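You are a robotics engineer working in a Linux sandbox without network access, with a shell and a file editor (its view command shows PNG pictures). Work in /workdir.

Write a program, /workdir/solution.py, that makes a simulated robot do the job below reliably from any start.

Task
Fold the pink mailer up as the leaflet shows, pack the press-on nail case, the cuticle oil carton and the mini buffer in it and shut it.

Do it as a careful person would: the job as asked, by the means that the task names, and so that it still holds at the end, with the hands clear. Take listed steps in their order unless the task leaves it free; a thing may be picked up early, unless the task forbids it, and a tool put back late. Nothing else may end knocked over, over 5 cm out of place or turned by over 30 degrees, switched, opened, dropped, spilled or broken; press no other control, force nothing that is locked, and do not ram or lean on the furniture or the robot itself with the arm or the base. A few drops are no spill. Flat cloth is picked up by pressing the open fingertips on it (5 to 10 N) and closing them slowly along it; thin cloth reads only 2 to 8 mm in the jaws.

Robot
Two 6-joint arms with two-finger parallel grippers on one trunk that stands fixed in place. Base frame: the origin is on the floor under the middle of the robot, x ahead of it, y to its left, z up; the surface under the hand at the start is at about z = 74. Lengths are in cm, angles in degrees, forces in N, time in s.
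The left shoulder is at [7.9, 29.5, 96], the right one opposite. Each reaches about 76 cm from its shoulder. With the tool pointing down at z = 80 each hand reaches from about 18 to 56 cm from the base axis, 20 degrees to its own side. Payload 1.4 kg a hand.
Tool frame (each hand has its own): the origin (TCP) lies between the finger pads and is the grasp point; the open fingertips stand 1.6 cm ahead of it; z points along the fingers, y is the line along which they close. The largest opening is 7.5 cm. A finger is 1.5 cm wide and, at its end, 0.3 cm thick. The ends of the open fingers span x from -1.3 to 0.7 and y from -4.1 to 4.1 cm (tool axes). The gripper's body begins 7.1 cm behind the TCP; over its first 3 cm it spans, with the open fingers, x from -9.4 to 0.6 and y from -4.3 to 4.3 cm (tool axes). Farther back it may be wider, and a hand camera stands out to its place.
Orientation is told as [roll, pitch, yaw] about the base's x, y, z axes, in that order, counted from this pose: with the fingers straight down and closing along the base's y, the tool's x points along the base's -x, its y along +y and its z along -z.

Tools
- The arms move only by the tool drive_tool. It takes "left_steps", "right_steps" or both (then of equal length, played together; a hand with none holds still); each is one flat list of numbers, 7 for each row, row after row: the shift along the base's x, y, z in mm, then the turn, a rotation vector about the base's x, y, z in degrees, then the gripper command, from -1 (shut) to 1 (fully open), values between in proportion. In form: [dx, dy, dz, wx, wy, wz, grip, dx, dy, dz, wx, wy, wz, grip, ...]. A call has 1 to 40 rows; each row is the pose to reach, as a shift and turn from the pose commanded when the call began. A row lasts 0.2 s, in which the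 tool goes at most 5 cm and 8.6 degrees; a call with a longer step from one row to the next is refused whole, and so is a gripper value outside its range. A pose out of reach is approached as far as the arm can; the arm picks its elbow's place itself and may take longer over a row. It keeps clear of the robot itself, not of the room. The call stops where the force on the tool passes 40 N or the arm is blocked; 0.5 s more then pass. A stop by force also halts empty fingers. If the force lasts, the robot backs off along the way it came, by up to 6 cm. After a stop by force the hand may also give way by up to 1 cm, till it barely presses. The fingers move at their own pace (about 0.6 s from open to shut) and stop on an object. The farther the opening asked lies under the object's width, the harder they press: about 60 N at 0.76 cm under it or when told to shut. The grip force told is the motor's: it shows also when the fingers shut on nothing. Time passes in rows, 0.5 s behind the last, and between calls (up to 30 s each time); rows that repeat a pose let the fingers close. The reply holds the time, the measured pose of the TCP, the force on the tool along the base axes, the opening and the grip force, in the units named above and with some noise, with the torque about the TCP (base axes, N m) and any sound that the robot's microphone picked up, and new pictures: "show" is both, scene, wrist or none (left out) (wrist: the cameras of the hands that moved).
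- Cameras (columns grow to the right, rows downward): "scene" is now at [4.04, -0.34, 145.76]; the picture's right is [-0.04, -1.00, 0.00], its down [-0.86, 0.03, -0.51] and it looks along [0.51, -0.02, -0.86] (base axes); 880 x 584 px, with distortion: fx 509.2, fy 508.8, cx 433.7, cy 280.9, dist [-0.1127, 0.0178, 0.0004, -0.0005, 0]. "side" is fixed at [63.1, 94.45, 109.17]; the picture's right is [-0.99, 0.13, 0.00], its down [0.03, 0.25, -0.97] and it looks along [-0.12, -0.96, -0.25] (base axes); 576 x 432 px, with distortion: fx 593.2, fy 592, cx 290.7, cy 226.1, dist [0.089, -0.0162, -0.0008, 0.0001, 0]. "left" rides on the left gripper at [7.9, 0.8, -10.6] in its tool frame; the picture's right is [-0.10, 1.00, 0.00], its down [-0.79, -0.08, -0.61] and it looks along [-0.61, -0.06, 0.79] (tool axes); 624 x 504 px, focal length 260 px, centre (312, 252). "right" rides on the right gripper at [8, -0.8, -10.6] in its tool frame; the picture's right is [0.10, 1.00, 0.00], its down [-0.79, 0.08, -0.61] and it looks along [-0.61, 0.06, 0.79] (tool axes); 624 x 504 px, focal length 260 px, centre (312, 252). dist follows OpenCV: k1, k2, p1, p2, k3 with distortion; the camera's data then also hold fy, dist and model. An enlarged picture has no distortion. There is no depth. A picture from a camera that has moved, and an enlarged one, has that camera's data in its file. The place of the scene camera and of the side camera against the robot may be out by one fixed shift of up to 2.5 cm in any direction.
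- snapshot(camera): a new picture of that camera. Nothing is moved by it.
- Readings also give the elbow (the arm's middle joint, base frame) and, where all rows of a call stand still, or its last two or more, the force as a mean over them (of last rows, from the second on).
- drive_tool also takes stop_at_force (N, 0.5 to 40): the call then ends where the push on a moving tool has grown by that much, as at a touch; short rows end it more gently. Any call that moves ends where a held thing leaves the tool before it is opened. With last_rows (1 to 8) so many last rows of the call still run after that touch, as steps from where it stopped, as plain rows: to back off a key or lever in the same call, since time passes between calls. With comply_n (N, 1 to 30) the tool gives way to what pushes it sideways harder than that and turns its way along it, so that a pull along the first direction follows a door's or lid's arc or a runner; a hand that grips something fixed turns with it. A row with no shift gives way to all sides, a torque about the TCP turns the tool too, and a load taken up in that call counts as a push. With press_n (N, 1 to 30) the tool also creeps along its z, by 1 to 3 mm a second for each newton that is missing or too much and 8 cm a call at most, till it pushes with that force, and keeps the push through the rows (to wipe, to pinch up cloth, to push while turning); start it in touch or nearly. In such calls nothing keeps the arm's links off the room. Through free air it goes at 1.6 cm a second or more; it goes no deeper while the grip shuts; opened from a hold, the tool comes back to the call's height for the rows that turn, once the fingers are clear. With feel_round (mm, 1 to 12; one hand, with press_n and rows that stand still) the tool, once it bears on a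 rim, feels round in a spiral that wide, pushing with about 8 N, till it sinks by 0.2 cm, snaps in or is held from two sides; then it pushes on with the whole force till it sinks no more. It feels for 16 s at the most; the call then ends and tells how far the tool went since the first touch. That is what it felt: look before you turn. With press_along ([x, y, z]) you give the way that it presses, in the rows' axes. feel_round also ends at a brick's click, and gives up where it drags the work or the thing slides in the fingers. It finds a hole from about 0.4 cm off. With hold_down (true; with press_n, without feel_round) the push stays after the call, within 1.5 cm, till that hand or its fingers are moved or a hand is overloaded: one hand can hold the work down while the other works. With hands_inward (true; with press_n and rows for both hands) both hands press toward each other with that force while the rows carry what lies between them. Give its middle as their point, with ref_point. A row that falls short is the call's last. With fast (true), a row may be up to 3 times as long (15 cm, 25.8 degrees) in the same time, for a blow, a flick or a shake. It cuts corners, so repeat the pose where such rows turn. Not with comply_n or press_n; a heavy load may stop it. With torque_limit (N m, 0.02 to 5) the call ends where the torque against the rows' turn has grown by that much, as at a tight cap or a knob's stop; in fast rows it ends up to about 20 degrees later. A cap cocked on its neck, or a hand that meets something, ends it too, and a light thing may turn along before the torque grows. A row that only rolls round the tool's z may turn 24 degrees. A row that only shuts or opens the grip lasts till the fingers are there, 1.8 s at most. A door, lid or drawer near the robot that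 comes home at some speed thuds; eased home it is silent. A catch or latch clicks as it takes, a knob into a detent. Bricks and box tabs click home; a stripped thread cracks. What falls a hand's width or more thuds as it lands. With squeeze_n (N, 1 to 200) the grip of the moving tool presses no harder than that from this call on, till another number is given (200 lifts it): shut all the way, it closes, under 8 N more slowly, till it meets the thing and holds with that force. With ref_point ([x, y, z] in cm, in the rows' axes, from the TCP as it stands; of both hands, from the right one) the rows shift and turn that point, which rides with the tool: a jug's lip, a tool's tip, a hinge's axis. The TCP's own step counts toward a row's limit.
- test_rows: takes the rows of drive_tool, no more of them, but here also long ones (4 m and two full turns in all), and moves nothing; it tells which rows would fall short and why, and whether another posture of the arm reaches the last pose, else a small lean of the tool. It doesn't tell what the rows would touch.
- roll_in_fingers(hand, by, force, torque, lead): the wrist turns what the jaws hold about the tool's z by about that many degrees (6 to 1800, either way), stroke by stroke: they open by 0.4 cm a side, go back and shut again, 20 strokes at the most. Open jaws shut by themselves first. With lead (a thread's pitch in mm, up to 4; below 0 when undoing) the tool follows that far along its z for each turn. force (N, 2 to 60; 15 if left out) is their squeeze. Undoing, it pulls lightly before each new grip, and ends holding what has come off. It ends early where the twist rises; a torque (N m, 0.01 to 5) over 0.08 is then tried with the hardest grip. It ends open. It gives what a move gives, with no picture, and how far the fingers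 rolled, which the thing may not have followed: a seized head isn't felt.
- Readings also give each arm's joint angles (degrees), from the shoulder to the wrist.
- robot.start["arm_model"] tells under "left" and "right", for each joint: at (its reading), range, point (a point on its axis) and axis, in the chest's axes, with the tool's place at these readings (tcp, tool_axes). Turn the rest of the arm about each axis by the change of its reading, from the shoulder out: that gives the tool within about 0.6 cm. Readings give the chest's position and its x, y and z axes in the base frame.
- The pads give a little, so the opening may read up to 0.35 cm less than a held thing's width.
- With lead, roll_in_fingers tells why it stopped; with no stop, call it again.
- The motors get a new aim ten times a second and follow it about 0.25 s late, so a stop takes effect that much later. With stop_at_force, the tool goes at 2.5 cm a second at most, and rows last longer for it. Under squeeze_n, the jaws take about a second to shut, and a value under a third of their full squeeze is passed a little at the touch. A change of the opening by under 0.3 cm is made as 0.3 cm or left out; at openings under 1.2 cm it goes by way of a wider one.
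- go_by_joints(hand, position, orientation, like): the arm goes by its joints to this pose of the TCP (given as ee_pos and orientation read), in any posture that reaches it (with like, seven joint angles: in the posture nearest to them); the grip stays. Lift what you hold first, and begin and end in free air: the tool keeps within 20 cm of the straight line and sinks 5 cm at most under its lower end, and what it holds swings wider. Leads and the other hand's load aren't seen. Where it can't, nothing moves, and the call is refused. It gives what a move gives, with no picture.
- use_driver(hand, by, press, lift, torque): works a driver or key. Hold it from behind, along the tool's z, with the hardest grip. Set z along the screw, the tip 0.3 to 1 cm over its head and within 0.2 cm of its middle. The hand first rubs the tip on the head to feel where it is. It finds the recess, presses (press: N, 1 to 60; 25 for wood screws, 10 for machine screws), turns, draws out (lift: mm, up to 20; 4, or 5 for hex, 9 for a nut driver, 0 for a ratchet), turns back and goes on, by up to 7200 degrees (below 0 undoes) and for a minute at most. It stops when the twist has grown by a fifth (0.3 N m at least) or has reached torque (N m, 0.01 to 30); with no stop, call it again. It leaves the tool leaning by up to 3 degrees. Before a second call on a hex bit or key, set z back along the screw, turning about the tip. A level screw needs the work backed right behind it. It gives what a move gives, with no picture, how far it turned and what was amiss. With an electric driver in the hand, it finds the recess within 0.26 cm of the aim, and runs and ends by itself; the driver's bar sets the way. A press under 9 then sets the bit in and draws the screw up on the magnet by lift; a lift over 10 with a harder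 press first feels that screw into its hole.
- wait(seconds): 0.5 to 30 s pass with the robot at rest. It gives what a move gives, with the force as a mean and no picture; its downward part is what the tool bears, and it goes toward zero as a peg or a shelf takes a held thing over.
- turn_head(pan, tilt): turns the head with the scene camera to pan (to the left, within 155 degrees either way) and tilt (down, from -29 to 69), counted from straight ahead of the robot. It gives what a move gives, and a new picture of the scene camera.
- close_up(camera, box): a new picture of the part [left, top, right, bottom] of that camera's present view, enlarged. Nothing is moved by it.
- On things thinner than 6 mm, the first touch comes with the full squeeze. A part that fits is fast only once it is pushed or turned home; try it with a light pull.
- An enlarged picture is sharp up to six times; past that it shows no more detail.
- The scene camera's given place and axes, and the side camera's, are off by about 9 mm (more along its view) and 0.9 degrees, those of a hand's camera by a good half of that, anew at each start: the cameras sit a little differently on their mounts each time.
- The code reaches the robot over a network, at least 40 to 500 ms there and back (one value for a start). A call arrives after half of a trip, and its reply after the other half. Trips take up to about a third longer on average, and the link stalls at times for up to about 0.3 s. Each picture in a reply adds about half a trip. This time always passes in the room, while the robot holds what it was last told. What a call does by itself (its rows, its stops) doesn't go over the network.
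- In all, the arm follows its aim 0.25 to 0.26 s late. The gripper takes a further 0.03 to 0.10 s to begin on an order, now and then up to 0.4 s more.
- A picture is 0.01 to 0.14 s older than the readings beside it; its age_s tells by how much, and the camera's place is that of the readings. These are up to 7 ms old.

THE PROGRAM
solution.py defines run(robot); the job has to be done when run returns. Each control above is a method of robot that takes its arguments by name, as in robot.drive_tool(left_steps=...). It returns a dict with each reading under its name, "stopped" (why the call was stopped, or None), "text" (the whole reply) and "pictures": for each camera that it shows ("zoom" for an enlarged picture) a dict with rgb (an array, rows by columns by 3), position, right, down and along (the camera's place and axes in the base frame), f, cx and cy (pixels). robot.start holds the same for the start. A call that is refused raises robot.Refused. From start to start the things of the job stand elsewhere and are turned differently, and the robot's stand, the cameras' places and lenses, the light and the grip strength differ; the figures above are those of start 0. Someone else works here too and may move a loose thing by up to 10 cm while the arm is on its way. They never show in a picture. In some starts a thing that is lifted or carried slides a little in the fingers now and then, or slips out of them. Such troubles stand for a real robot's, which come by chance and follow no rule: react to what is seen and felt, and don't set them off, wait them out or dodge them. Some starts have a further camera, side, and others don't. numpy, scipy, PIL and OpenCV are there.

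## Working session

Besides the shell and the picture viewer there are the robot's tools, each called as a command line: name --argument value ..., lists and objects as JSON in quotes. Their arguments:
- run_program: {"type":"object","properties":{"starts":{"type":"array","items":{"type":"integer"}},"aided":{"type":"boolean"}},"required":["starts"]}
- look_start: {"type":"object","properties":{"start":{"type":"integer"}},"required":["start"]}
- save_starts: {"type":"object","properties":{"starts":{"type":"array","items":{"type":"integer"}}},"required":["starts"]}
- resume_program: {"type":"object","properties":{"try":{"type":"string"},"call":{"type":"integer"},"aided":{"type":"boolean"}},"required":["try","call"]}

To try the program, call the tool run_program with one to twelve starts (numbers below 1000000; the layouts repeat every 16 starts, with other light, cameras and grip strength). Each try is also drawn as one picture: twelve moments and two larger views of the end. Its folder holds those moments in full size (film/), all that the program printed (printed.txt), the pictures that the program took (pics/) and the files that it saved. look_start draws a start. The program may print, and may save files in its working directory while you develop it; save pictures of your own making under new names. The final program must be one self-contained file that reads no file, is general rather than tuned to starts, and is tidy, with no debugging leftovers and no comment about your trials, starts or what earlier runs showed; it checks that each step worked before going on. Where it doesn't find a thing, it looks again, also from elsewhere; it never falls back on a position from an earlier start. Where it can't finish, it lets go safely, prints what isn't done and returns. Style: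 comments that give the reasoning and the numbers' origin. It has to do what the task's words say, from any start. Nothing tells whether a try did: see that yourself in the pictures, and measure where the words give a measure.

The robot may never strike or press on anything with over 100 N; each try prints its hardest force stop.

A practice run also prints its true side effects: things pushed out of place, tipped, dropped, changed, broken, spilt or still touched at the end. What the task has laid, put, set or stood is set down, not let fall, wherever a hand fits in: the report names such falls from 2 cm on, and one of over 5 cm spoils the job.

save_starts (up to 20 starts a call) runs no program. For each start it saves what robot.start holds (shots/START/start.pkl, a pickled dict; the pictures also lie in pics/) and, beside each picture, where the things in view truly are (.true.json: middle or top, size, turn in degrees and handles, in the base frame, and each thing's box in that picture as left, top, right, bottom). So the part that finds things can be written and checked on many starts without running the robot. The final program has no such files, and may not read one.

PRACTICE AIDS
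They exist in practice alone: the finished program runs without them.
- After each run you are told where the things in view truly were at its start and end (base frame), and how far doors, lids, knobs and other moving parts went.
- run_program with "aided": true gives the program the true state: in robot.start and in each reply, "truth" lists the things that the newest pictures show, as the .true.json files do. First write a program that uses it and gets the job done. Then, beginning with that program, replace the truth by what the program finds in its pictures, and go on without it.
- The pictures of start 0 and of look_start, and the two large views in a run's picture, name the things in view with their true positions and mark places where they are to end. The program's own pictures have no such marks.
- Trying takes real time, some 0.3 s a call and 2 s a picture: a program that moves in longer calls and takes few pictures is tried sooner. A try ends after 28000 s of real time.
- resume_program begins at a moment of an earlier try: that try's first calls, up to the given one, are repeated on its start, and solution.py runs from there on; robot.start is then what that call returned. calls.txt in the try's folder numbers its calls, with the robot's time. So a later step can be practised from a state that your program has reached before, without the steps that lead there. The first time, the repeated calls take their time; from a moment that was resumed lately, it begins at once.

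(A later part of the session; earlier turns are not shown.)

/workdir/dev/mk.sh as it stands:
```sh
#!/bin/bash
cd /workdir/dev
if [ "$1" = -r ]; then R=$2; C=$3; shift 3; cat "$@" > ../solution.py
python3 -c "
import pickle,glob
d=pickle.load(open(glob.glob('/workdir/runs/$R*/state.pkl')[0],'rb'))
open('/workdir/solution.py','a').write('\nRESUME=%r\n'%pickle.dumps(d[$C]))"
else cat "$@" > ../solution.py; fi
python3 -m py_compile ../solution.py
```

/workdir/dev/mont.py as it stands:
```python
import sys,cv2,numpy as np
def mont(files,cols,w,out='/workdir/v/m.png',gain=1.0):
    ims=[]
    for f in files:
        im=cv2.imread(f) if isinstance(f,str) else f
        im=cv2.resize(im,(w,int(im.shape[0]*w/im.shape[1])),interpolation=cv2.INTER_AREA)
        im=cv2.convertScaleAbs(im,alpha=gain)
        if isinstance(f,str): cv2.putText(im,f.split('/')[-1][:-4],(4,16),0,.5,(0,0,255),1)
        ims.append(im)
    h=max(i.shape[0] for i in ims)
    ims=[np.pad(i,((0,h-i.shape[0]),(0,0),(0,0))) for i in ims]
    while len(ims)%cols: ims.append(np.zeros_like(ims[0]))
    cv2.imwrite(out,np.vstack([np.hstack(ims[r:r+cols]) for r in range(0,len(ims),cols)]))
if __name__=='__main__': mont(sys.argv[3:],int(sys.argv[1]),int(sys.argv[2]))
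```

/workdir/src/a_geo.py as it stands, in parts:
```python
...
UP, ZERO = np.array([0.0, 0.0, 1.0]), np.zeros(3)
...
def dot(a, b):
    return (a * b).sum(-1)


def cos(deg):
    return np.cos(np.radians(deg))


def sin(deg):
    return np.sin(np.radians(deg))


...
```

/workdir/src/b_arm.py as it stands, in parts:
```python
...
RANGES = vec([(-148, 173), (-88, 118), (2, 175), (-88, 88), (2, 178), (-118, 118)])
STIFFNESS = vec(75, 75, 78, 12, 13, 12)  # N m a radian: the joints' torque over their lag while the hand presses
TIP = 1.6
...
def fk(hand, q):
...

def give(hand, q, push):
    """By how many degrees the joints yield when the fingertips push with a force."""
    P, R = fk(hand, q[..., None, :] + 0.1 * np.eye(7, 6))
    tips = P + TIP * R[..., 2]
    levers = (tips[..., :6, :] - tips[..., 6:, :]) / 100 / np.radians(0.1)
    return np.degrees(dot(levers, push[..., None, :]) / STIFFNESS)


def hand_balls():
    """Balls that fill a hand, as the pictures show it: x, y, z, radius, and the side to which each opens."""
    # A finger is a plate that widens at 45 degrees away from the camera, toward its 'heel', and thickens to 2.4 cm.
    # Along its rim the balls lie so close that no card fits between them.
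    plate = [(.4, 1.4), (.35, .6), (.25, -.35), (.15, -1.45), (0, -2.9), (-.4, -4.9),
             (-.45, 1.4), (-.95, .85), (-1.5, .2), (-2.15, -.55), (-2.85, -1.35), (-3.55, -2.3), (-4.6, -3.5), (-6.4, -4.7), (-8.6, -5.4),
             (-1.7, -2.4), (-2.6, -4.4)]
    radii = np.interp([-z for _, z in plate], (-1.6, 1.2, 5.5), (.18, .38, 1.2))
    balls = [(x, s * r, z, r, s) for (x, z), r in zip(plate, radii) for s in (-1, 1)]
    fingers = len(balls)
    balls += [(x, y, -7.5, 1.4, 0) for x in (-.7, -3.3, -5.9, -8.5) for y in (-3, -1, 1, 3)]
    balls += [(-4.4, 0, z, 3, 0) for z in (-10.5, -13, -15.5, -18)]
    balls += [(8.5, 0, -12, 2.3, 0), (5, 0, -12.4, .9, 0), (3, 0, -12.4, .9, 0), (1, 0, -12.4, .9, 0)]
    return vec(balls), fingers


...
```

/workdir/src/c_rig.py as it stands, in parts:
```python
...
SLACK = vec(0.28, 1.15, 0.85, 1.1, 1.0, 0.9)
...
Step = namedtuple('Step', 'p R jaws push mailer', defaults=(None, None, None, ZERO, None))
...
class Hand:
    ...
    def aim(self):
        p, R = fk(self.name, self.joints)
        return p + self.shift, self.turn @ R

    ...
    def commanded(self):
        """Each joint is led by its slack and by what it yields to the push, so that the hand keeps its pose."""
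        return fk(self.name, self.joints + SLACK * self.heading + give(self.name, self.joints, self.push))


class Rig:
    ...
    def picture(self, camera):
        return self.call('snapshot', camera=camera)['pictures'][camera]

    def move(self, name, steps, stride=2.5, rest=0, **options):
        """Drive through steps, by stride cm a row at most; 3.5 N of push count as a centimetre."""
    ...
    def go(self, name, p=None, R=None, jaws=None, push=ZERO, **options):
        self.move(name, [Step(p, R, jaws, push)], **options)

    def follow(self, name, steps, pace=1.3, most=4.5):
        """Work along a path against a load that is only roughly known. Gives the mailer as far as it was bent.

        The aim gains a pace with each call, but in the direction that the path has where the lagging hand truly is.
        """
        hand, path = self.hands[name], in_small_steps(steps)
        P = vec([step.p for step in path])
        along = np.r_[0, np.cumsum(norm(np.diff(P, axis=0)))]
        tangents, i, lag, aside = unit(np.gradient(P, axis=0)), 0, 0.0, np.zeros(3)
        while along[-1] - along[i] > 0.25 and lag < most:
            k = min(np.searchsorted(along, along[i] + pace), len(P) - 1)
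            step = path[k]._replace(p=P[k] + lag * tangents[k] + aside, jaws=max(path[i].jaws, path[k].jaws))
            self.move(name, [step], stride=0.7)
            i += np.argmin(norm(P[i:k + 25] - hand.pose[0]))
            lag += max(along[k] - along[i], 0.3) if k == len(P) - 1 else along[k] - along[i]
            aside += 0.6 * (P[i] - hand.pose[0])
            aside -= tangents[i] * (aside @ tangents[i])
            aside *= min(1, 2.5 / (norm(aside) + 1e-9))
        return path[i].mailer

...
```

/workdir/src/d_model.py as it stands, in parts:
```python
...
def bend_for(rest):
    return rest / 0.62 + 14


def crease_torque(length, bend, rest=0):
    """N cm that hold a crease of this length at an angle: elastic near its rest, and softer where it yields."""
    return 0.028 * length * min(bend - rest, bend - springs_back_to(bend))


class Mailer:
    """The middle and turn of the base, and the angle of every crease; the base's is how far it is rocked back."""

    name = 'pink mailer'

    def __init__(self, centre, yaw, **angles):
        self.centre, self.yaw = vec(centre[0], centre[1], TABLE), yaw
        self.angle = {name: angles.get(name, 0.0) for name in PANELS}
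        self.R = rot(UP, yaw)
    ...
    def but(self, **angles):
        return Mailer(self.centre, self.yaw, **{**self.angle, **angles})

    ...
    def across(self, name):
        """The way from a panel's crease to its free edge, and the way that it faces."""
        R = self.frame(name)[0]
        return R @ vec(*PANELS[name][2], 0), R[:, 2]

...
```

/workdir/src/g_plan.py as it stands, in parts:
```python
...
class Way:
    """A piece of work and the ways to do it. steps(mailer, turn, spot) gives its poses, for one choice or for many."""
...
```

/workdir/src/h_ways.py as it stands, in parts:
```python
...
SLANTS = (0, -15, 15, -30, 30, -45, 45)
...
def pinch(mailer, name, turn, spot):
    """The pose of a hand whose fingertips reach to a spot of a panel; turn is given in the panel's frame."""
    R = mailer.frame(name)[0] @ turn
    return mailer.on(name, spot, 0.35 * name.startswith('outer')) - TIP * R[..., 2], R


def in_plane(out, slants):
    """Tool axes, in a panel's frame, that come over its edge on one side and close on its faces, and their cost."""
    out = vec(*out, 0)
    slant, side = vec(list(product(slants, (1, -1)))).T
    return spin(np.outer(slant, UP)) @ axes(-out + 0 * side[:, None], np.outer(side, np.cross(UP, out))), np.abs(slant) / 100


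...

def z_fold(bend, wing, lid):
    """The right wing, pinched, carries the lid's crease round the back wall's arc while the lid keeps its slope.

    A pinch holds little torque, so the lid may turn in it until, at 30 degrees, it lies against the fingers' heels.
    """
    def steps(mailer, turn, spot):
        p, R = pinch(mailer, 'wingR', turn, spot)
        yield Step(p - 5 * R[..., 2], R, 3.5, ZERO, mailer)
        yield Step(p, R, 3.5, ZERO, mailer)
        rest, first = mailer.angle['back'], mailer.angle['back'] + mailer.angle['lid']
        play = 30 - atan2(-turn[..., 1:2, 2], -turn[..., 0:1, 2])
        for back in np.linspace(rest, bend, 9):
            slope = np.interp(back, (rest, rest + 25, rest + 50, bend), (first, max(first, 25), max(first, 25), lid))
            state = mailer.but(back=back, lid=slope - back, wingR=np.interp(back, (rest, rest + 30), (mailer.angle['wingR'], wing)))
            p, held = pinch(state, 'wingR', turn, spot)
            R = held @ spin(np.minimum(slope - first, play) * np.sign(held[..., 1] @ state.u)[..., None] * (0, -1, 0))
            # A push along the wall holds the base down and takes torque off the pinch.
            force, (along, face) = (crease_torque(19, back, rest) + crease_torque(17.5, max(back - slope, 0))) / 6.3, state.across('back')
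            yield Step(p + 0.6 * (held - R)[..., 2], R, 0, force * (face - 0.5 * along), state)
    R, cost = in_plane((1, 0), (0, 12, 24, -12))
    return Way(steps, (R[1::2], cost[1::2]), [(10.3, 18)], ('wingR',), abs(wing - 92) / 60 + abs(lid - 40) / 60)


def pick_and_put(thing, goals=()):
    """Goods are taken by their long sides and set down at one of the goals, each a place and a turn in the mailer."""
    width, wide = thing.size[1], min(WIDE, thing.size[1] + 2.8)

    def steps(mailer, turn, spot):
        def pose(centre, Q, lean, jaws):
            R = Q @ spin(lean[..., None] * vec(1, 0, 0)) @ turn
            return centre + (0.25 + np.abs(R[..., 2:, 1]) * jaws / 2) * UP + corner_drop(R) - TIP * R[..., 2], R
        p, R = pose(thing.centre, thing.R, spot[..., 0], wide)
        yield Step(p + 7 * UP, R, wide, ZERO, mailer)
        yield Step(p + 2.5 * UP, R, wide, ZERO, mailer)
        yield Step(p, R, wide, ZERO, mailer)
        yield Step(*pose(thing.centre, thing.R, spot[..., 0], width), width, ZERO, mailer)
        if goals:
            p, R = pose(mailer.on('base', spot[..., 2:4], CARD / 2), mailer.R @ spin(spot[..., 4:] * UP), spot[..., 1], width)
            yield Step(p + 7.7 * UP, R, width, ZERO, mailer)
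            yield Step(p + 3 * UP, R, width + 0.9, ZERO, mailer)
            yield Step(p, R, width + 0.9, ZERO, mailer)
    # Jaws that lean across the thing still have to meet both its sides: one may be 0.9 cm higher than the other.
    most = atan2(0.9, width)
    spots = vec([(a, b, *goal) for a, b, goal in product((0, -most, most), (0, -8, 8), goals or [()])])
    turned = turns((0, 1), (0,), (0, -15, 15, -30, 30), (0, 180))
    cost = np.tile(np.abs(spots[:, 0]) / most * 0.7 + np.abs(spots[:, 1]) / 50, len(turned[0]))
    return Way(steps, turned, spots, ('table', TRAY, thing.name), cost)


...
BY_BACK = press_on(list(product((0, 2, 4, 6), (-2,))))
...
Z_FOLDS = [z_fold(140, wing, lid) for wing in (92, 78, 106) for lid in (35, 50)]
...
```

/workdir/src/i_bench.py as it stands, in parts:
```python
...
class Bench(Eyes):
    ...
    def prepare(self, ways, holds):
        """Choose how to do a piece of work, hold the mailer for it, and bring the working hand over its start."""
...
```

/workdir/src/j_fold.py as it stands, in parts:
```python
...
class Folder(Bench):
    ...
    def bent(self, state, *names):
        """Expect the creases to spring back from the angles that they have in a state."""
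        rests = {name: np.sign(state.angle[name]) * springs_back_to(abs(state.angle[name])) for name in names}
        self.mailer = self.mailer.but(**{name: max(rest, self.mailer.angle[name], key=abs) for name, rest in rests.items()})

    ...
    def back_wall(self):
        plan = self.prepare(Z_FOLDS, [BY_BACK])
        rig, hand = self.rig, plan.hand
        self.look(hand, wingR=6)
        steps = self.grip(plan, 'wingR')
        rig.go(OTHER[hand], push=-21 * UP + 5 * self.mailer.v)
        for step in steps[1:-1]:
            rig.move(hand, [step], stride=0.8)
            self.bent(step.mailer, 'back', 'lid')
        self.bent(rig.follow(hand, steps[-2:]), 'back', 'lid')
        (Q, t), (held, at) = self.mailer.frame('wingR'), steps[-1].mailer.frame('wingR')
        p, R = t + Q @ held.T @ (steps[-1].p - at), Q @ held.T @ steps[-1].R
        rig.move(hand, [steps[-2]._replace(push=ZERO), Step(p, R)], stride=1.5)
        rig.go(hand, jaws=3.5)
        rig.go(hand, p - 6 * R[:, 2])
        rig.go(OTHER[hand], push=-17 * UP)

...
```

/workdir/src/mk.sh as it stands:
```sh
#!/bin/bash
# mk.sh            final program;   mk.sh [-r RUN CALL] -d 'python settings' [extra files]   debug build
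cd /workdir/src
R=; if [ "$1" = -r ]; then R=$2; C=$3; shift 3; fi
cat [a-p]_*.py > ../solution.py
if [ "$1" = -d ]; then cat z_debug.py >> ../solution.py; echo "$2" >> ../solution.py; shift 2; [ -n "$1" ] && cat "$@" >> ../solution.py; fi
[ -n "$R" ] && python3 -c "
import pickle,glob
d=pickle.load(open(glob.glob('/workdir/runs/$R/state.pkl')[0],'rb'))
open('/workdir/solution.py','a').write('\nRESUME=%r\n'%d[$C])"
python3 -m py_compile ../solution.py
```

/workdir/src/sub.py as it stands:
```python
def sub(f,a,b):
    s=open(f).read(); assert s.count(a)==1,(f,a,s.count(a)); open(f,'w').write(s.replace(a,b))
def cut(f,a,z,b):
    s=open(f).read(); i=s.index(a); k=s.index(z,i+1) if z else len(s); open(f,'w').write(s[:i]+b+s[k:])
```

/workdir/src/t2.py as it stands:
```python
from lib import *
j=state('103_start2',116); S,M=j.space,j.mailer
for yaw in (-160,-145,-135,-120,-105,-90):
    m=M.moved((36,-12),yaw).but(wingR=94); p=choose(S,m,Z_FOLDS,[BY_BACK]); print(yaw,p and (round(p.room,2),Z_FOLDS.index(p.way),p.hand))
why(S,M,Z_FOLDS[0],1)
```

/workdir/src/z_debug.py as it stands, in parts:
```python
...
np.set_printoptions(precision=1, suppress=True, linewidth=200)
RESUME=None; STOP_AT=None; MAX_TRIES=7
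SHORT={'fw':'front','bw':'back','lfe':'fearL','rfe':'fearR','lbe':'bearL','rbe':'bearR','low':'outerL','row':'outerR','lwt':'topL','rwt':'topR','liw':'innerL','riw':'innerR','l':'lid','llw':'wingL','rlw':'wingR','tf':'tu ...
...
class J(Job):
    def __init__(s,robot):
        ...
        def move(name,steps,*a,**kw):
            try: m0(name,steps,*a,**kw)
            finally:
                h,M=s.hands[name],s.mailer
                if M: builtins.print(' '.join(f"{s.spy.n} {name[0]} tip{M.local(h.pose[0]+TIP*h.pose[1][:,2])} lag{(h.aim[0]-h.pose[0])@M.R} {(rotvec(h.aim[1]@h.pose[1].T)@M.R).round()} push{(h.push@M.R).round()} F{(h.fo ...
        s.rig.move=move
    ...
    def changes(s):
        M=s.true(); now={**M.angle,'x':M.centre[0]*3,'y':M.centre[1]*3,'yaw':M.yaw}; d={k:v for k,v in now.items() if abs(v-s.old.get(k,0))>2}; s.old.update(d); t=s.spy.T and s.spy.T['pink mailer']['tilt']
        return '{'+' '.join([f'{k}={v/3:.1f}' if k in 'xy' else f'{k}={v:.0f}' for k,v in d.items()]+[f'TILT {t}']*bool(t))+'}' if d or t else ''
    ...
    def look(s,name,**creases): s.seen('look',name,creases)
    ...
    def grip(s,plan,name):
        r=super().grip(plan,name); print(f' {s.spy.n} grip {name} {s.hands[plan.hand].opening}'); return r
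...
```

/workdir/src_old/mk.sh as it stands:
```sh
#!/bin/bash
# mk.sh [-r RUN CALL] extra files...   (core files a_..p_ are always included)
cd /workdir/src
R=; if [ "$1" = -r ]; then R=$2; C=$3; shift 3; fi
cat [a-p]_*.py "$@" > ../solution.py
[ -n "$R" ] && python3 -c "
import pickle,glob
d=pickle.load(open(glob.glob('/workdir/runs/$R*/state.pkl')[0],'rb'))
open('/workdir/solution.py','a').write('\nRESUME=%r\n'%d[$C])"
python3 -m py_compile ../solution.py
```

resume_program --try "103_start2" --call 116 --aided true

```text
start 2: the program ran to its end; ended at 354 s after 35 calls; force stops 0; side effects: none; picture: runs/104_start2/film.png
truly, at the start (base frame, cm): pink mailer middle [44.9, -24.7, 74.1], turned -71.0 degrees; press-on nail case middle [50.2, 27.5, 75.2], turned -43.0 degrees; pink mailer inside top [45.3, -24.6, 74.3], turned -71.0 degrees; cuticle oil carton middle [45.3, 22.3, 75.2], turned -43.0 degrees; mini buffer middle [41.4, 18.2, 75.2], turned -43.0 degrees; pink mailer left front ear middle [32.5, -16.2, 74.1], turned to -0.0 degrees (shut 90.0, open 0.0); pink mailer left outer wall middle [40.6, -12.4, 74.1], turned to -0.0 degrees (shut 90.0, open 0.0); pink mailer front wall middle [36.4, -27.7, 74.1], turned to 0.0 degrees (shut 90.0, open 0.0); pink mailer left wall top middle [39.5, -9.1, 74.1], turned to 0.0 degrees (shut 90.0, open 0.0); pink mailer left inner wall middle [38.4, -5.9, 74.1], turned to 0.0 degrees (shut 90.0, open 0.0); pink mailer left back ear middle [49.3, -10.3, 74.1], turned to 0.0 degrees (shut 90.0, open 0.0); pink mailer back wall middle [53.5, -21.7, 74.1], turned to -0.0 degrees (shut 90.0, open 0.0); cream order tray middle [46.1, 23.1, 74.6], turned -43.0 degrees; pink mailer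 right front ear middle [40.5, -39.1, 74.1], turned to -0.0 degrees (shut 90.0, open 0.0); pink mailer right outer wall middle [49.2, -37.0, 74.1], turned to -0.0 degrees (shut 90.0, open 0.0); pink mailer left lid wing middle [58.3, -8.3, 74.1], turned to 0.0 degrees (shut 90.0, open 0.0)
truly, at the end (base frame, cm): pink mailer middle [35.5, -12.0, 74.2], turned -135.0 degrees; press-on nail case middle [50.2, 27.5, 75.2], turned -43.0 degrees; pink mailer inside top [35.8, -12.3, 74.3], turned -135.0 degrees; cuticle oil carton middle [45.3, 22.3, 75.2], turned -43.0 degrees; mini buffer middle [41.4, 18.2, 75.2], turned -43.0 degrees; pink mailer right lid wing middle [40.5, -29.6, 81.3], turned to 85.7 degrees (shut 90.0, open 0.0); pink mailer tuck flap middle [52.9, -29.4, 82.7], turned to 0.2 degrees (shut 90.0, open 0.0); pink mailer right back ear middle [33.1, -26.7, 75.4], turned to 0.1 degrees (shut 90.0, open 0.0); pink mailer lid middle [47.4, -23.9, 79.2], turned to -0.3 degrees (shut 90.0, open 0.0); pink mailer right inner wall middle [21.4, -26.1, 74.1], turned to -0.0 degrees (shut 90.0, open 0.0); pink mailer right wall top middle [23.9, -23.7, 74.2], turned to 0.0 degrees (shut 90.0, open 0.0); pink mailer right outer wall middle [26.3, -21.2, 74.2], turned to 0.0 degrees (shut 90.0, open 0.0); pink mailer back wall middle [41.7, -18.2, 75.5], turned to 24.9 degrees (shut 90.0, open 0.0); pink mailer left lid wing middle [52.9, -17.1, 81.3], turned to 88.9 degrees (shut 90.0, open 0.0)
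truly, parts that move: pink mailer left front ear turns from 90 (shut) to 0 (open) degrees: -0 at the start, -0 to -0 on the way, 0 at the end; pink mailer left outer wall turns from 90 (shut) to 0 (open) degrees: -0 at the start, -0 to 0.8 on the way, 0.8 at the end; pink mailer front wall turns from 90 (shut) to 0 (open) degrees: 0 at the start, 0 to 5.5 on the way, 1.3 at the end; pink mailer left wall top turns from 90 (shut) to 0 (open) degrees: 0 at the start, 0 to 0 on the way, 0 at the end; pink mailer left inner wall turns from 90 (shut) to 0 (open) degrees: 0 at the start, 0 to 0 on the way, -0 at the end; pink mailer left back ear turns from 90 (shut) to 0 (open) degrees: 0 at the start, 0 to 0.1 on the way, 0.1 at the end; pink mailer back wall turns from 90 (shut) to 0 (open) degrees: -0 at the start, -0 to 59.2 on the way, 24.9 at the end; pink mailer right front ear turns from 90 (shut) to 0 (open) degrees: -0 at the start, -0 to 0.1 on the way, 0.1 at the end
== 151 raise the back wall (174s, t=353)
```

```bash
cd /workdir/runs; d=$(ls -d 104*); echo $d; cat $d/log.txt; tail -45 $d/trace.txt
```

```text
104_start2
== 116 raise the back wall (0s, t=0)
116 PLAN z_fold 1.3 r [10.3 18] z[0 0.1 -1] x[-0 -1 -0.1] | l [4 -2] z[0 0.2 -1] x[1 0 0]
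120 look l by0.5 [0.3 0.1 -0.2][-0 -2 2] wingR~87/94 d[0.5 0.5]1 {wingR=94 x=35.5 y=-11.9 yaw=-134}
125 look r by0.3 [0.8 0.6 0.1][-2 1 -4] wingR~85/94 d[0.5 0.5]1
128 grip wingR 0.2
136-141 follow back 122/59 lid -89/0 [2.9 16.5 17.3] {back=59}
151 stock back~30/25 lid~-9/-0 d[0.1 0.1]1 {back=25 wingR=86}
== 151 raise the back wall (174s, t=353)
117 l tip[-5.6 8.7 2.5] lag[0.4 0.3 1.3] [1 -0 -1] push[0 0 0] F[-1 0 -3] o0.0
118 r tip[24.6 20.2 36] lag[-0.3 0.2 -0.6] [-1 1 -0] push[0 0 0] F[-1 2 2] o7.45
119 l tip[4 -2.1 3.6] lag[-0 0.1 0.7] [0 -0 -0] push[0 0 0] F[1 9 -2] o0.0
121 l tip[4.1 -2.3 1.9] lag[-0.1 0.3 -0.6] [0 0 0] push[0 0 0] F[0 1 3] o0.0
122 l tip[4 -2.9 0.2] lag[0 0.8 0.1] [2 0 0] push[0 0 -6] F[1 2 7] o0.0
123 l tip[3.8 -3.4 -0.2] lag[0.2 1.3 0.5] [2 0 0] push[0 0 -22] F[1 -0 25] o0.0
123 l tip[3.8 -3.4 -0.2] lag[0.2 1.3 0.5] [2 0 0] push[0 0 -22] F[1 -0 25] o0.0
124 r tip[9.2 19 6.4] lag[-0.2 0 0.2] [0 0 0] push[0 0 0] F[-0 1 2] o3.54
126 r tip[9.1 18 1.7] lag[-0.2 0 -0] [0 1 0] push[0 0 0] F[0 0 2] o3.54
127 r tip[8.7 18.1 1.6] lag[-0.1 -0.1 0.1] [-0 0 0] push[0 0 0] F[2 -2 2] o3.54
128 r tip[8.8 18.2 1.6] lag[-0.1 -0.1 0.1] [-0 0 0] push[0 0 0] F[5 -4 3] o0.2
129 l tip[3.9 -2.9 0] lag[0.1 0.9 0.3] [2 1 0] push[-0 5 -21] F[1 -5 24] o0.0
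130 r tip[8.7 17.9 3.6] lag[0 -1 1.6] [-2 0 0] push[-0 -1 1] F[-1 2 -9] o0.2
131 r tip[8.7 17.2 6.1] lag[-0 -1.6 1.5] [-3 1 -1] push[0 -3 1] F[-3 10 -8] o0.2
132 r tip[8.8 16.3 7.6] lag[-0.1 -2 1.3] [-5 1 -0] push[0 -4 1] F[-3 10 -7] o0.2
133 r tip[8.8 14.6 8.9] lag[-0.1 -2 1.2] [-5 1 0] push[-0 -5 -1] F[-2 11 -5] o0.2
134 r tip[8.8 13.2 9.8] lag[-0.1 -2.7 0.8] [-7 1 0] push[0 -6 -3] F[-3 13 0] o0.2
135 r tip[8.8 12.4 10.3] lag[-0.1 -3.8 0.3] [-10 1 -0] push[0 -6 -5] F[-1 13 3] o0.2
136 r tip[8.7 12 10.3] lag[-0 -5.2 -0.4] [-13 1 -0] push[0 -5 -8] F[0 14 8] o0.2
137 r tip[8.7 11.9 10.1] lag[0 -6.1 -0.9] [-15 2 -0] push[-0 -3 -9] F[1 14 11] o0.2
138 r tip[8.7 10.8 10.8] lag[0 -7 -1] [-18 2 0] push[-0 -3 -9] F[0 16 10] o0.2
139 r tip[8.6 10 11.2] lag[0.2 -7.7 -1.4] [-20 2 0] push[-0 -3 -9] F[2 16 15] o0.2
140 r tip[8.7 9.5 11.2] lag[0.1 -8.3 -2.1] [-22 3 0] push[-0 -3 -9] F[3 16 17] o0.2
142 r tip[9.2 15.1 8.3] lag[-0.2 -1.8 1.1] [-5 2 1] push[0 0 0] F[4 -4 -3] o0.2
143 r tip[9.5 12.9 9.1] lag[-0.6 0.2 0.3] [1 1 0] push[0 0 0] F[3 -6 -1] o3.5
144 r tip[9.4 13.9 15.1] lag[-0.1 0.2 0.2] [0 0 -0] push[0 0 0] F[-1 -1 -3] o3.5
145 l tip[4 -3 0] lag[0.1 0.9 0.3] [1 1 1] push[0 0 -17] F[-0 -1 22] o0.0
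146 l tip[4 -2.9 4.5] lag[-0 -0.1 -0.5] [-0 1 0] push[0 0 0] F[1 -1 -3] o0.0
147 r tip[24.7 20.1 35.6] lag[-0.4 0.3 -0.2] [-0 1 -0] push[0 0 0] F[-1 -2 -4] o7.51
149 l tip[-38.1 -39 36.3] lag[-0.2 0.2 -0.8] [1 0 -0] push[0 0 0] F[3 -0 -5] o7.51
```

```bash
cd /workdir/src; python3 - <<'EOF'
from sub import *
sub('z_debug.py',"                h,M=s.hands[name],s.mailer\n","                h,M=s.hands[name],s.mailer; ex=''\n                if WATCH and WATCH(s,name): s.rig.picture(name); ex=s.changes()\n")
sub('z_debug.py',' o{h.opening}".split',' o{h.opening} {ex}".split')
sub('z_debug.py','MAX_TRIES=7','MAX_TRIES=7; WATCH=None')
EOF
cat > x1.py <<'EOF'
def back_wall(s):
    plan=s.prepare(Z_FOLDS,[BY_BACK]); rig,hand=s.rig,plan.hand
    s.look(hand,wingR=6); steps=s.grip(plan,'wingR'); M=s.mailer; p,R=s.hands[hand].aim
    for a in (10,20,30,40,50,60,75,90):
        rig.go(hand,p+6.3*(sin(a)*UP-(1-cos(a))*M.v),R,push=3*UP,stride=.8)
    raise Quit
J.back_wall=back_wall
EOF
./mk.sh -r 103_start2 116 -d 'WATCH=lambda s,n:n=="right" and s.hands[n].opening<1' x1.py
```

```text
(no output)
```

resume_program --try "103_start2" --call 116 --aided true

```text
start 2: the program ran to its end; ended at 322 s after 29 calls; force stops 0; side effects: nail mailer is still touched; nail mailer right dust is still touched; picture: runs/105_start2/film.png
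truly, at the start (base frame, cm): pink mailer middle [44.9, -24.7, 74.1], turned -71.0 degrees; press-on nail case middle [50.2, 27.5, 75.2], turned -43.0 degrees; pink mailer inside top [45.3, -24.6, 74.3], turned -71.0 degrees; cuticle oil carton middle [45.3, 22.3, 75.2], turned -43.0 degrees; mini buffer middle [41.4, 18.2, 75.2], turned -43.0 degrees; pink mailer left front ear middle [32.5, -16.2, 74.1], turned to -0.0 degrees (shut 90.0, open 0.0); pink mailer left outer wall middle [40.6, -12.4, 74.1], turned to -0.0 degrees (shut 90.0, open 0.0); pink mailer front wall middle [36.4, -27.7, 74.1], turned to 0.0 degrees (shut 90.0, open 0.0); pink mailer left wall top middle [39.5, -9.1, 74.1], turned to 0.0 degrees (shut 90.0, open 0.0); pink mailer left inner wall middle [38.4, -5.9, 74.1], turned to 0.0 degrees (shut 90.0, open 0.0); pink mailer left back ear middle [49.3, -10.3, 74.1], turned to 0.0 degrees (shut 90.0, open 0.0); pink mailer back wall middle [53.5, -21.7, 74.1], turned to -0.0 degrees (shut 90.0, open 0.0); cream order tray middle [46.1, 23.1, 74.6], turned -43.0 degrees; pink mailer right front ear middle [40.5, -39.1, 74.1], turned to -0.0 degrees (shut 90.0, open 0.0); pink mailer right outer wall middle [49.2, -37.0, 74.1], turned to -0.0 degrees (shut 90.0, open 0.0); pink mailer left lid wing middle [58.3, -8.3, 74.1], turned to 0.0 degrees (shut 90.0, open 0.0)
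truly, at the end (base frame, cm): pink mailer middle [35.5, -11.9, 74.6], turned -134.0 degrees; press-on nail case middle [50.2, 27.5, 75.2], turned -43.0 degrees; pink mailer inside top [35.8, -12.1, 74.8], turned -134.0 degrees; cuticle oil carton middle [45.3, 22.3, 75.2], turned -43.0 degrees; mini buffer middle [41.4, 18.2, 75.2], turned -43.0 degrees; pink mailer right lid wing middle [41.3, -29.8, 81.4], turned to 84.3 degrees (shut 90.0, open 0.0); pink mailer front wall middle [29.0, -5.6, 74.1], turned to 4.6 degrees (shut 90.0, open 0.0); pink mailer lid middle [47.9, -23.7, 79.2], turned to -10.2 degrees (shut 90.0, open 0.0); pink mailer right outer wall middle [26.5, -21.3, 74.6], turned to -0.0 degrees (shut 90.0, open 0.0); pink mailer right front ear middle [20.7, -14.5, 74.1], turned to 0.1 degrees (shut 90.0, open 0.0); pink mailer right back ear middle [33.3, -26.6, 76.3], turned to 0.1 degrees (shut 90.0, open 0.0); pink mailer tuck flap middle [53.8, -29.4, 81.3], turned to 0.2 degrees (shut 90.0, open 0.0); pink mailer back wall middle [41.8, -17.9, 76.4], turned to 20.3 degrees (shut 90.0, open 0.0); pink mailer right wall top middle [24.1, -23.8, 74.6], turned to 0.0 degrees (shut 90.0, open 0.0); pink mailer right inner wall middle [21.7, -26.3, 74.6], turned to -0.0 degrees (shut 90.0, open 0.0); pink mailer left front ear middle [37.4, 3.0, 74.2], turned to 0.0 degrees (shut 90.0, open 0.0)
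truly, parts that move: pink mailer left front ear turns from 90 (shut) to 0 (open) degrees: -0 at the start, -0 to -0 on the way, 0 at the end; pink mailer left outer wall turns from 90 (shut) to 0 (open) degrees: -0 at the start, -0 to -0 on the way, 0 at the end; pink mailer front wall turns from 90 (shut) to 0 (open) degrees: 0 at the start, 0 to 5.5 on the way, 4.6 at the end; pink mailer left wall top turns from 90 (shut) to 0 (open) degrees: 0 at the start, 0 to 0 on the way, 0 at the end; pink mailer left inner wall turns from 90 (shut) to 0 (open) degrees: 0 at the start, 0 to 0 on the way, -0 at the end; pink mailer left back ear turns from 90 (shut) to 0 (open) degrees: 0 at the start, 0 to 0.1 on the way, 0.1 at the end; pink mailer back wall turns from 90 (shut) to 0 (open) degrees: -0 at the start, -0 to 20.3 on the way, 20.3 at the end; pink mailer right front ear turns from 90 (shut) to 0 (open) degrees: -0 at the start, -0 to 0.1 on the way, 0.1 at the end
129 grip wingR 0.2
```

```bash
cd /workdir/runs; d=$(ls -d 105*); tail -9 $d/trace.txt; cd ..; python3 dev/mont.py 4 460 $(ls runs/$d/pics/*right.png | tail -8)
```

```text
129 r tip[8.8 18.1 1.6] lag[-0.2 -0.1 0.1] [-0 0 0] push[0 0 0] F[5 -4 2] o0.2 {wingR=85}
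131 r tip[8.8 18.1 2.4] lag[-0.1 -0.1 0.4] [-0 0 0] push[0 0 3] F[-1 3 -6] o0.2 {back=5 lid=-6}
133 r tip[8.8 18 2.9] lag[-0.1 -0.3 1] [-0 0 0] push[0 0 3] F[-3 6 -9] o0.2 {back=9 lid=-9}
135 r tip[8.8 17.9 3.6] lag[-0.1 -0.7 1.3] [-1 0 0] push[0 0 3] F[-4 6 -9] o0.2 {TILT 2}
137 r tip[8.7 17.7 4.5] lag[-0.1 -1.1 1.2] [-2 0 -0] push[0 0 3] F[-4 8 -8] o0.2 {front=4 lid=-11 TILT 4}
139 r tip[8.7 17.5 5.3] lag[-0.1 -1.6 1.2] [-3 0 -0] push[0 0 3] F[-4 9 -8] o0.2 {back=13 TILT 5}
141 r tip[8.7 17.2 6] lag[-0.1 -2.2 1.1] [-5 0 -0] push[0 0 3] F[-3 10 -8] o0.2 {TILT 5}
143 r tip[8.7 17 6.5] lag[-0.1 -3.4 1.3] [-7 0 -0] push[0 0 3] F[-1 11 -7] o0.2 {back=16 TILT 5}
145 r tip[8.6 16.6 6.9] lag[-0 -4.6 1] [-10 0 -0] push[0 0 3] F[-0 14 -6] o0.2 {back=20 TILT 5}
```

```bash
cd /workdir/src; python3 - <<'EOF'
from sub import *
cut('b_arm.py','def give(','def hand_balls','''def levers(hand, q):
    """How far the fingertips move for a turn of each joint, in metres a radian."""
    P, R = fk(hand, q[..., None, :] + 0.1 * np.eye(7, 6))
    tips = P + TIP * R[..., 2]
    return (tips[..., :6, :] - tips[..., 6:, :]) / 100 / np.radians(0.1)


def give(hand, q, push):
    """By how many degrees the joints yield when the fingertips push with a force."""
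    return np.degrees(dot(levers(hand, q), push[..., None, :]) / STIFFNESS)


def push_for(hand, q, lag):
    """The force under which the fingertips lag so far behind their aim."""
    L = levers(hand, q)
    return np.linalg.solve(100 * L.T / STIFFNESS @ L + 0.01 * np.eye(3), lag)


''')
sub('c_rig.py',"""            step = path[k]._replace(p=P[k] + lag * tangents[k] + aside, jaws=max(path[i].jaws, path[k].jaws))
""","""            push = path[k].push + push_for(name, hand.joints, lag * tangents[k] + aside)
            step = path[k]._replace(push=push, jaws=max(path[i].jaws, path[k].jaws))
""")
sub('c_rig.py',"""        return fk(self.name, self.joints + SLACK * self.heading + give(self.name, self.joints, self.push))""",
"""        q = self.joints + SLACK * self.heading + give(self.name, self.joints, self.push)
        # Where a wrist joint would pass its limit, the whole hand is shifted instead.
        (p, R), (_, Q) = fk(self.name, q), fk(self.name, np.r_[q[:3], np.clip(q[3:], RANGES[3:, 0] + 2, RANGES[3:, 1] - 2)])
        return p + TIP * (R - Q)[:, 2], Q""")
cut('d_model.py','def crease_torque','class Mailer','''def crease_torque(length, bend, rest=0):
    """N cm that hold a crease of this length at an angle (from the hands' lag): elastic near its rest, then nearly even."""
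    return length * (1.1 + 0.006 * bend) * min(1, (bend - rest) / (bend_for(rest) - rest))


''')
cut('h_ways.py','def z_fold(','def pick_and_put','''def z_fold(bend, wing, lid):
    """The right wing, pinched, carries the lid's crease round the back wall's arc while the lid keeps its slope.

    A pinch slips at about 0.8 N m, so it is as near to that crease as the wing's shape allows.
    """
    def steps(mailer, turn, spot):
        p, R = pinch(mailer, 'wingR', turn, spot)
        yield Step(p - 5.5 * R[..., 2], R, 3.5, ZERO, mailer)
        yield Step(p, R, 3.5, ZERO, mailer)
        rest, first = mailer.angle['back'], mailer.angle['back'] + mailer.angle['lid']
        for back in np.linspace(rest, bend, 8):
            slope = np.interp(back, (rest, bend), (first, lid))
            state = mailer.but(back=back, lid=slope - back, wingR=np.interp(back, (rest, rest + 30), (mailer.angle['wingR'], wing)))
            force = (crease_torque(19, back, rest) + crease_torque(17.5, max(back - slope, 0))) / 6.3
            yield Step(*pinch(state, 'wingR', turn, spot), 0, force * state.across('back')[1], state)
    return Way(steps, in_plane((1, 0), SLANTS), [(9.9, 15)], ('wingR',), abs(wing - 92) / 60 + abs(lid - 40) / 60)


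''')
cut('j_fold.py',"        for step in steps[1:-1]:\n            rig.move(hand, [step], stride=0.8)","        (Q, t), (held, at)","""        reached = rig.follow(hand, steps, pace=1.6, most=6)
        self.bent(reached, 'back', 'lid')
""")
sub('j_fold.py',"rig.move(hand, [steps[-2]._replace(push=ZERO), Step(p, R)], stride=1.5)","rig.move(hand, [Step(*self.hands[hand].pose), Step(p, R)], stride=1.5)")
EOF
python3 t2.py; ./mk.sh -r 103_start2 116 -d 'MAX_TRIES=1; STOP_AT="ears"; WATCH=lambda s,n:s.held and s.held.hand!=n and norm(s.hands[n].push)>0'
```

```text
-160 (np.float64(1.49), 2, 'right')
-145 (np.float64(0.63), 0, 'right')
-135 (np.float64(0.99), 2, 'right')
-120 (np.float64(1.19), 0, 'right')
-105 (np.float64(1.39), 0, 'right')
-90 (np.float64(1.9), 2, 'right')
   l 11 z [-0.   0.7 -0.7] x [-0.  -0.7 -0.7] [ 9.9 15. ] thing0 -1.6@9[  8   0 -12.] table -1.5@9[  8   0 -12.] reach -0.6@1
   r 3 z [-0.1  0.3 -1. ] x [-0.  -1.  -0.3] [ 9.9 15. ] table 1.1@1[ 0 -0  1.] chest 2.3@9[  8   0 -12.] wingR 2.3@6[-5 -1 -4.]
```

resume_program --try "103_start2" --call 116 --aided true

```text
start 2: the program ran to its end; ended at 355 s after 38 calls; force stops 0; side effects: none; picture: runs/106_start2/film.png
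truly, at the start (base frame, cm): pink mailer middle [44.9, -24.7, 74.1], turned -71.0 degrees; press-on nail case middle [50.2, 27.5, 75.2], turned -43.0 degrees; pink mailer inside top [45.3, -24.6, 74.3], turned -71.0 degrees; cuticle oil carton middle [45.3, 22.3, 75.2], turned -43.0 degrees; mini buffer middle [41.4, 18.2, 75.2], turned -43.0 degrees; pink mailer left front ear middle [32.5, -16.2, 74.1], turned to -0.0 degrees (shut 90.0, open 0.0); pink mailer left outer wall middle [40.6, -12.4, 74.1], turned to -0.0 degrees (shut 90.0, open 0.0); pink mailer front wall middle [36.4, -27.7, 74.1], turned to 0.0 degrees (shut 90.0, open 0.0); pink mailer left wall top middle [39.5, -9.1, 74.1], turned to 0.0 degrees (shut 90.0, open 0.0); pink mailer left inner wall middle [38.4, -5.9, 74.1], turned to 0.0 degrees (shut 90.0, open 0.0); pink mailer left back ear middle [49.3, -10.3, 74.1], turned to 0.0 degrees (shut 90.0, open 0.0); pink mailer back wall middle [53.5, -21.7, 74.1], turned to -0.0 degrees (shut 90.0, open 0.0); cream order tray middle [46.1, 23.1, 74.6], turned -43.0 degrees; pink mailer right front ear middle [40.5, -39.1, 74.1], turned to -0.0 degrees (shut 90.0, open 0.0); pink mailer right outer wall middle [49.2, -37.0, 74.1], turned to -0.0 degrees (shut 90.0, open 0.0); pink mailer left lid wing middle [58.3, -8.3, 74.1], turned to 0.0 degrees (shut 90.0, open 0.0)
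truly, at the end (base frame, cm): pink mailer middle [36.2, -41.9, 74.2], turned -118.0 degrees; press-on nail case middle [49.6, 28.8, 75.2], turned -53.0 degrees; pink mailer inside top [36.6, -42.1, 74.3], turned -118.0 degrees; cuticle oil carton middle [44.0, 24.3, 75.2], turned -53.0 degrees; mini buffer middle [39.6, 20.7, 75.2], turned -52.0 degrees; pink mailer front wall middle [28.3, -37.6, 74.2], turned to 0.3 degrees (shut 90.0, open 0.0); pink mailer right front ear middle [22.7, -48.4, 74.1], turned to -1.0 degrees (shut 90.0, open 0.0); pink mailer right outer wall middle [30.1, -53.4, 74.2], turned to 0.6 degrees (shut 90.0, open 0.0); pink mailer back wall middle [44.0, -46.0, 75.4], turned to 22.8 degrees (shut 90.0, open 0.0); pink mailer right wall top middle [28.5, -56.4, 74.2], turned to 1.0 degrees (shut 90.0, open 0.0); pink mailer left front ear middle [34.1, -27.0, 74.2], turned to 0.7 degrees (shut 90.0, open 0.0); pink mailer right back ear middle [38.2, -56.7, 75.3], turned to -0.0 degrees (shut 90.0, open 0.0); pink mailer left outer wall middle [42.4, -30.4, 74.2], turned to 0.1 degrees (shut 90.0, open 0.0); pink mailer right inner wall middle [26.9, -59.5, 74.4], turned to 0.9 degrees (shut 90.0, open 0.0); pink mailer right lid wing middle [47.6, -58.3, 78.2], turned to 79.3 degrees (shut 90.0, open 0.0); pink mailer left back ear middle [49.6, -35.3, 75.3], turned to -0.4 degrees (shut 90.0, open 0.0)
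truly, parts that move: pink mailer left front ear turns from 90 (shut) to 0 (open) degrees: -0 at the start, -0 to 0.7 on the way, 0.7 at the end; pink mailer left outer wall turns from 90 (shut) to 0 (open) degrees: -0 at the start, -0 to 1.3 on the way, 0.1 at the end; pink mailer front wall turns from 90 (shut) to 0 (open) degrees: 0 at the start, 0 to 6.4 on the way, 0.3 at the end; pink mailer left wall top turns from 90 (shut) to 0 (open) degrees: 0 at the start, 0 to 0.3 on the way, 0.3 at the end; pink mailer left inner wall turns from 90 (shut) to 0 (open) degrees: 0 at the start, 0 to 0.3 on the way, 0.3 at the end; pink mailer left back ear turns from 90 (shut) to 0 (open) degrees: 0 at the start, -0.4 to 0.1 on the way, -0.4 at the end; pink mailer back wall turns from 90 (shut) to 0 (open) degrees: -0 at the start, -0 to 94.7 on the way, 22.8 at the end; pink mailer right front ear turns from 90 (shut) to 0 (open) degrees: -0 at the start, -1 to 0.1 on the way, -1 at the end
== 154 raise the back wall (189s, t=354)
```

```bash
cd /workdir/runs; d=$(ls -d 106*); cat $d/log.txt; grep '{' $d/trace.txt
```

```text
== 116 raise the back wall (0s, t=0)
116 PLAN z_fold 0.9 r [9.9 15] z[0 0.8 -0.6] x[0 -0.6 -0.8] | l [0 -2] z[0.5 -0 -0.8] x[-0.7 -0.5 -0.5]
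121 look l by0.8 [0.2 0.2 -0.4][1 -2 2] wingR~87/94 d[0.5 0.5]1 {wingR=94 x=35.5 y=-11.9 yaw=-134}
126 look r by0.1 [0.7 0.5 0.1][-0 -1 -4] wingR~85/94 d[0.5 0.5]1
130 grip wingR 0.2
>> 148 right hand out of reach, approached as far as the arm can: row 2 (row 2: the arm would meet the robot's body; short by 0.6 cm and 1.0 degrees)
Trying to raise the back wall: the right hand stopped: out of reach.
154 stock back~23/23 lid~-30/-62 wingR~80/79 d[0.4 0.4]0 {front=0 back=23 wingR=79 x=36.2 y=-41.9 yaw=-118}
== 154 raise the back wall (189s, t=354)
133 r tip[8.7 14.4 2.8] lag[0 0 0.2] [-0 -0 -0] push[0 -2 4] F[-2 3 -9] o0.2 {back=11 lid=-7 wingR=88}
135 r tip[8.7 14 4.3] lag[-0 -0 0] [-0 0 -0] push[0 -4 8] F[-3 6 -10] o0.2 {front=3 back=15 lid=-10 wingR=90 TILT 3}
137 r tip[8.7 13.4 5.8] lag[-0 -0.2 0] [-1 0 -0] push[0 -5 7] F[-5 9 -9] o0.2 {front=6 back=20 lid=-14 TILT 6}
139 r tip[9.1 12.4 6.8] lag[-0.4 -0.3 -0] [-1 1 1] push[0 -8 7] F[-5 10 -8] o0.2 {back=28 lid=-18 TILT 6}
141 r tip[9.3 10.9 7.5] lag[-0.6 0.1 0.1] [-1 1 1] push[-0 -10 6] F[-3 9 -6] o0.2 {front=3 back=47 lid=-31 TILT 3}
143 r tip[9.3 9 8] lag[-0.5 0.5 0.2] [1 1 1] push[-1 -11 4] F[-3 9 -4] o0.2 {back=69 lid=-48}
145 r tip[9.1 7.3 8.5] lag[-0.4 0.2 -0] [-0 0 1] push[-1 -10 -0] F[-3 8 -0] o0.2 {back=82 lid=-56}
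147 r tip[9.1 5.9 8.6] lag[-0.4 -0.2 -0.3] [-1 0 1] push[-2 -9 -4] F[0 8 6] o0.2 {back=92 lid=-62}
```

```bash
cd /workdir/runs; d=$(ls -d 106*); head -8 $d/trace.txt; tail -6 $d/trace.txt; cd ..; ls runs/$d/film; python3 dev/mont.py 3 620 runs/$d/fit0121.jpg runs/$d/fit0126.jpg $(ls runs/$d/pics/*right.png | tail -1) $(ls runs/$d/film/* | sed -n '6p;10p;11p')
```

```text
117 l tip[-5.5 8.8 2.5] lag[0.3 0.2 1.3] [1 -0 -1] push[0 0 0] F[-0 -0 -3] o0.0
118 r tip[24.7 20.2 35.8] lag[-0.3 0.2 -0.4] [-1 1 -0] push[0 0 0] F[-2 4 2] o7.45
120 l tip[-0.2 -2.7 3.7] lag[0.2 0.7 0.9] [2 -0 -0] push[0 0 0] F[-1 14 -2] o0.0
122 l tip[0.3 -1.4 2.6] lag[-0.3 -0.5 -1.1] [-2 -1 0] push[0 0 0] F[1 1 2] o0.0
123 l tip[0.2 -1.9 0.6] lag[-0.2 -0.1 -0] [-1 -0 1] push[0 0 -6] F[1 -7 6] o0.0
124 l tip[0.1 -2.1 0.3] lag[-0.1 0.1 0.3] [-1 0 0] push[0 0 -22] F[0 3 23] o0.0
124 l tip[0.1 -2.1 0.3] lag[-0.1 0.1 0.3] [-1 0 0] push[0 0 -22] F[0 3 23] o0.0
125 r tip[9.4 13.6 6.4] lag[-0.3 -0 0.2] [0 1 0] push[0 0 0] F[1 1 2] o3.54
147 r tip[9.1 5.9 8.6] lag[-0.4 -0.2 -0.3] [-1 0 1] push[-2 -9 -4] F[0 8 6] o0.2 {back=92 lid=-62}
148 r tip[9.1 5.6 8.6] lag[-0 -0 0] [0 -0 -0] push[0 0 0] F[2 6 12] o0.2
149 l tip[0.7 -2 1] lag[-0.3 -0 -0.6] [-0 1 0] push[0 0 0] F[0 11 -1] o0.99
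150 l tip[-2.5 -1.7 5.4] lag[-0.5 -0.4 -0] [-1 1 -0] push[0 0 0] F[2 -0 -3] o0.99
151 r tip[25.4 16.2 32.5] lag[-1 3.9 2.8] [10 5 -4] push[0 0 0] F[-2 1 -2] o7.51
152 l tip[-37.9 -38.4 36.4] lag[-0.4 -0.5 -0.9] [2 -1 0] push[0 0 0] F[-4 2 4] o7.51
00_273s.png
01_296s.png
02_296s.png
03_312s.png
04_312s.png
05_329s.png
06_329s.png
07_354s.png
08_354s.png
09_354s.png
10_354s.png
11_355s.png
```

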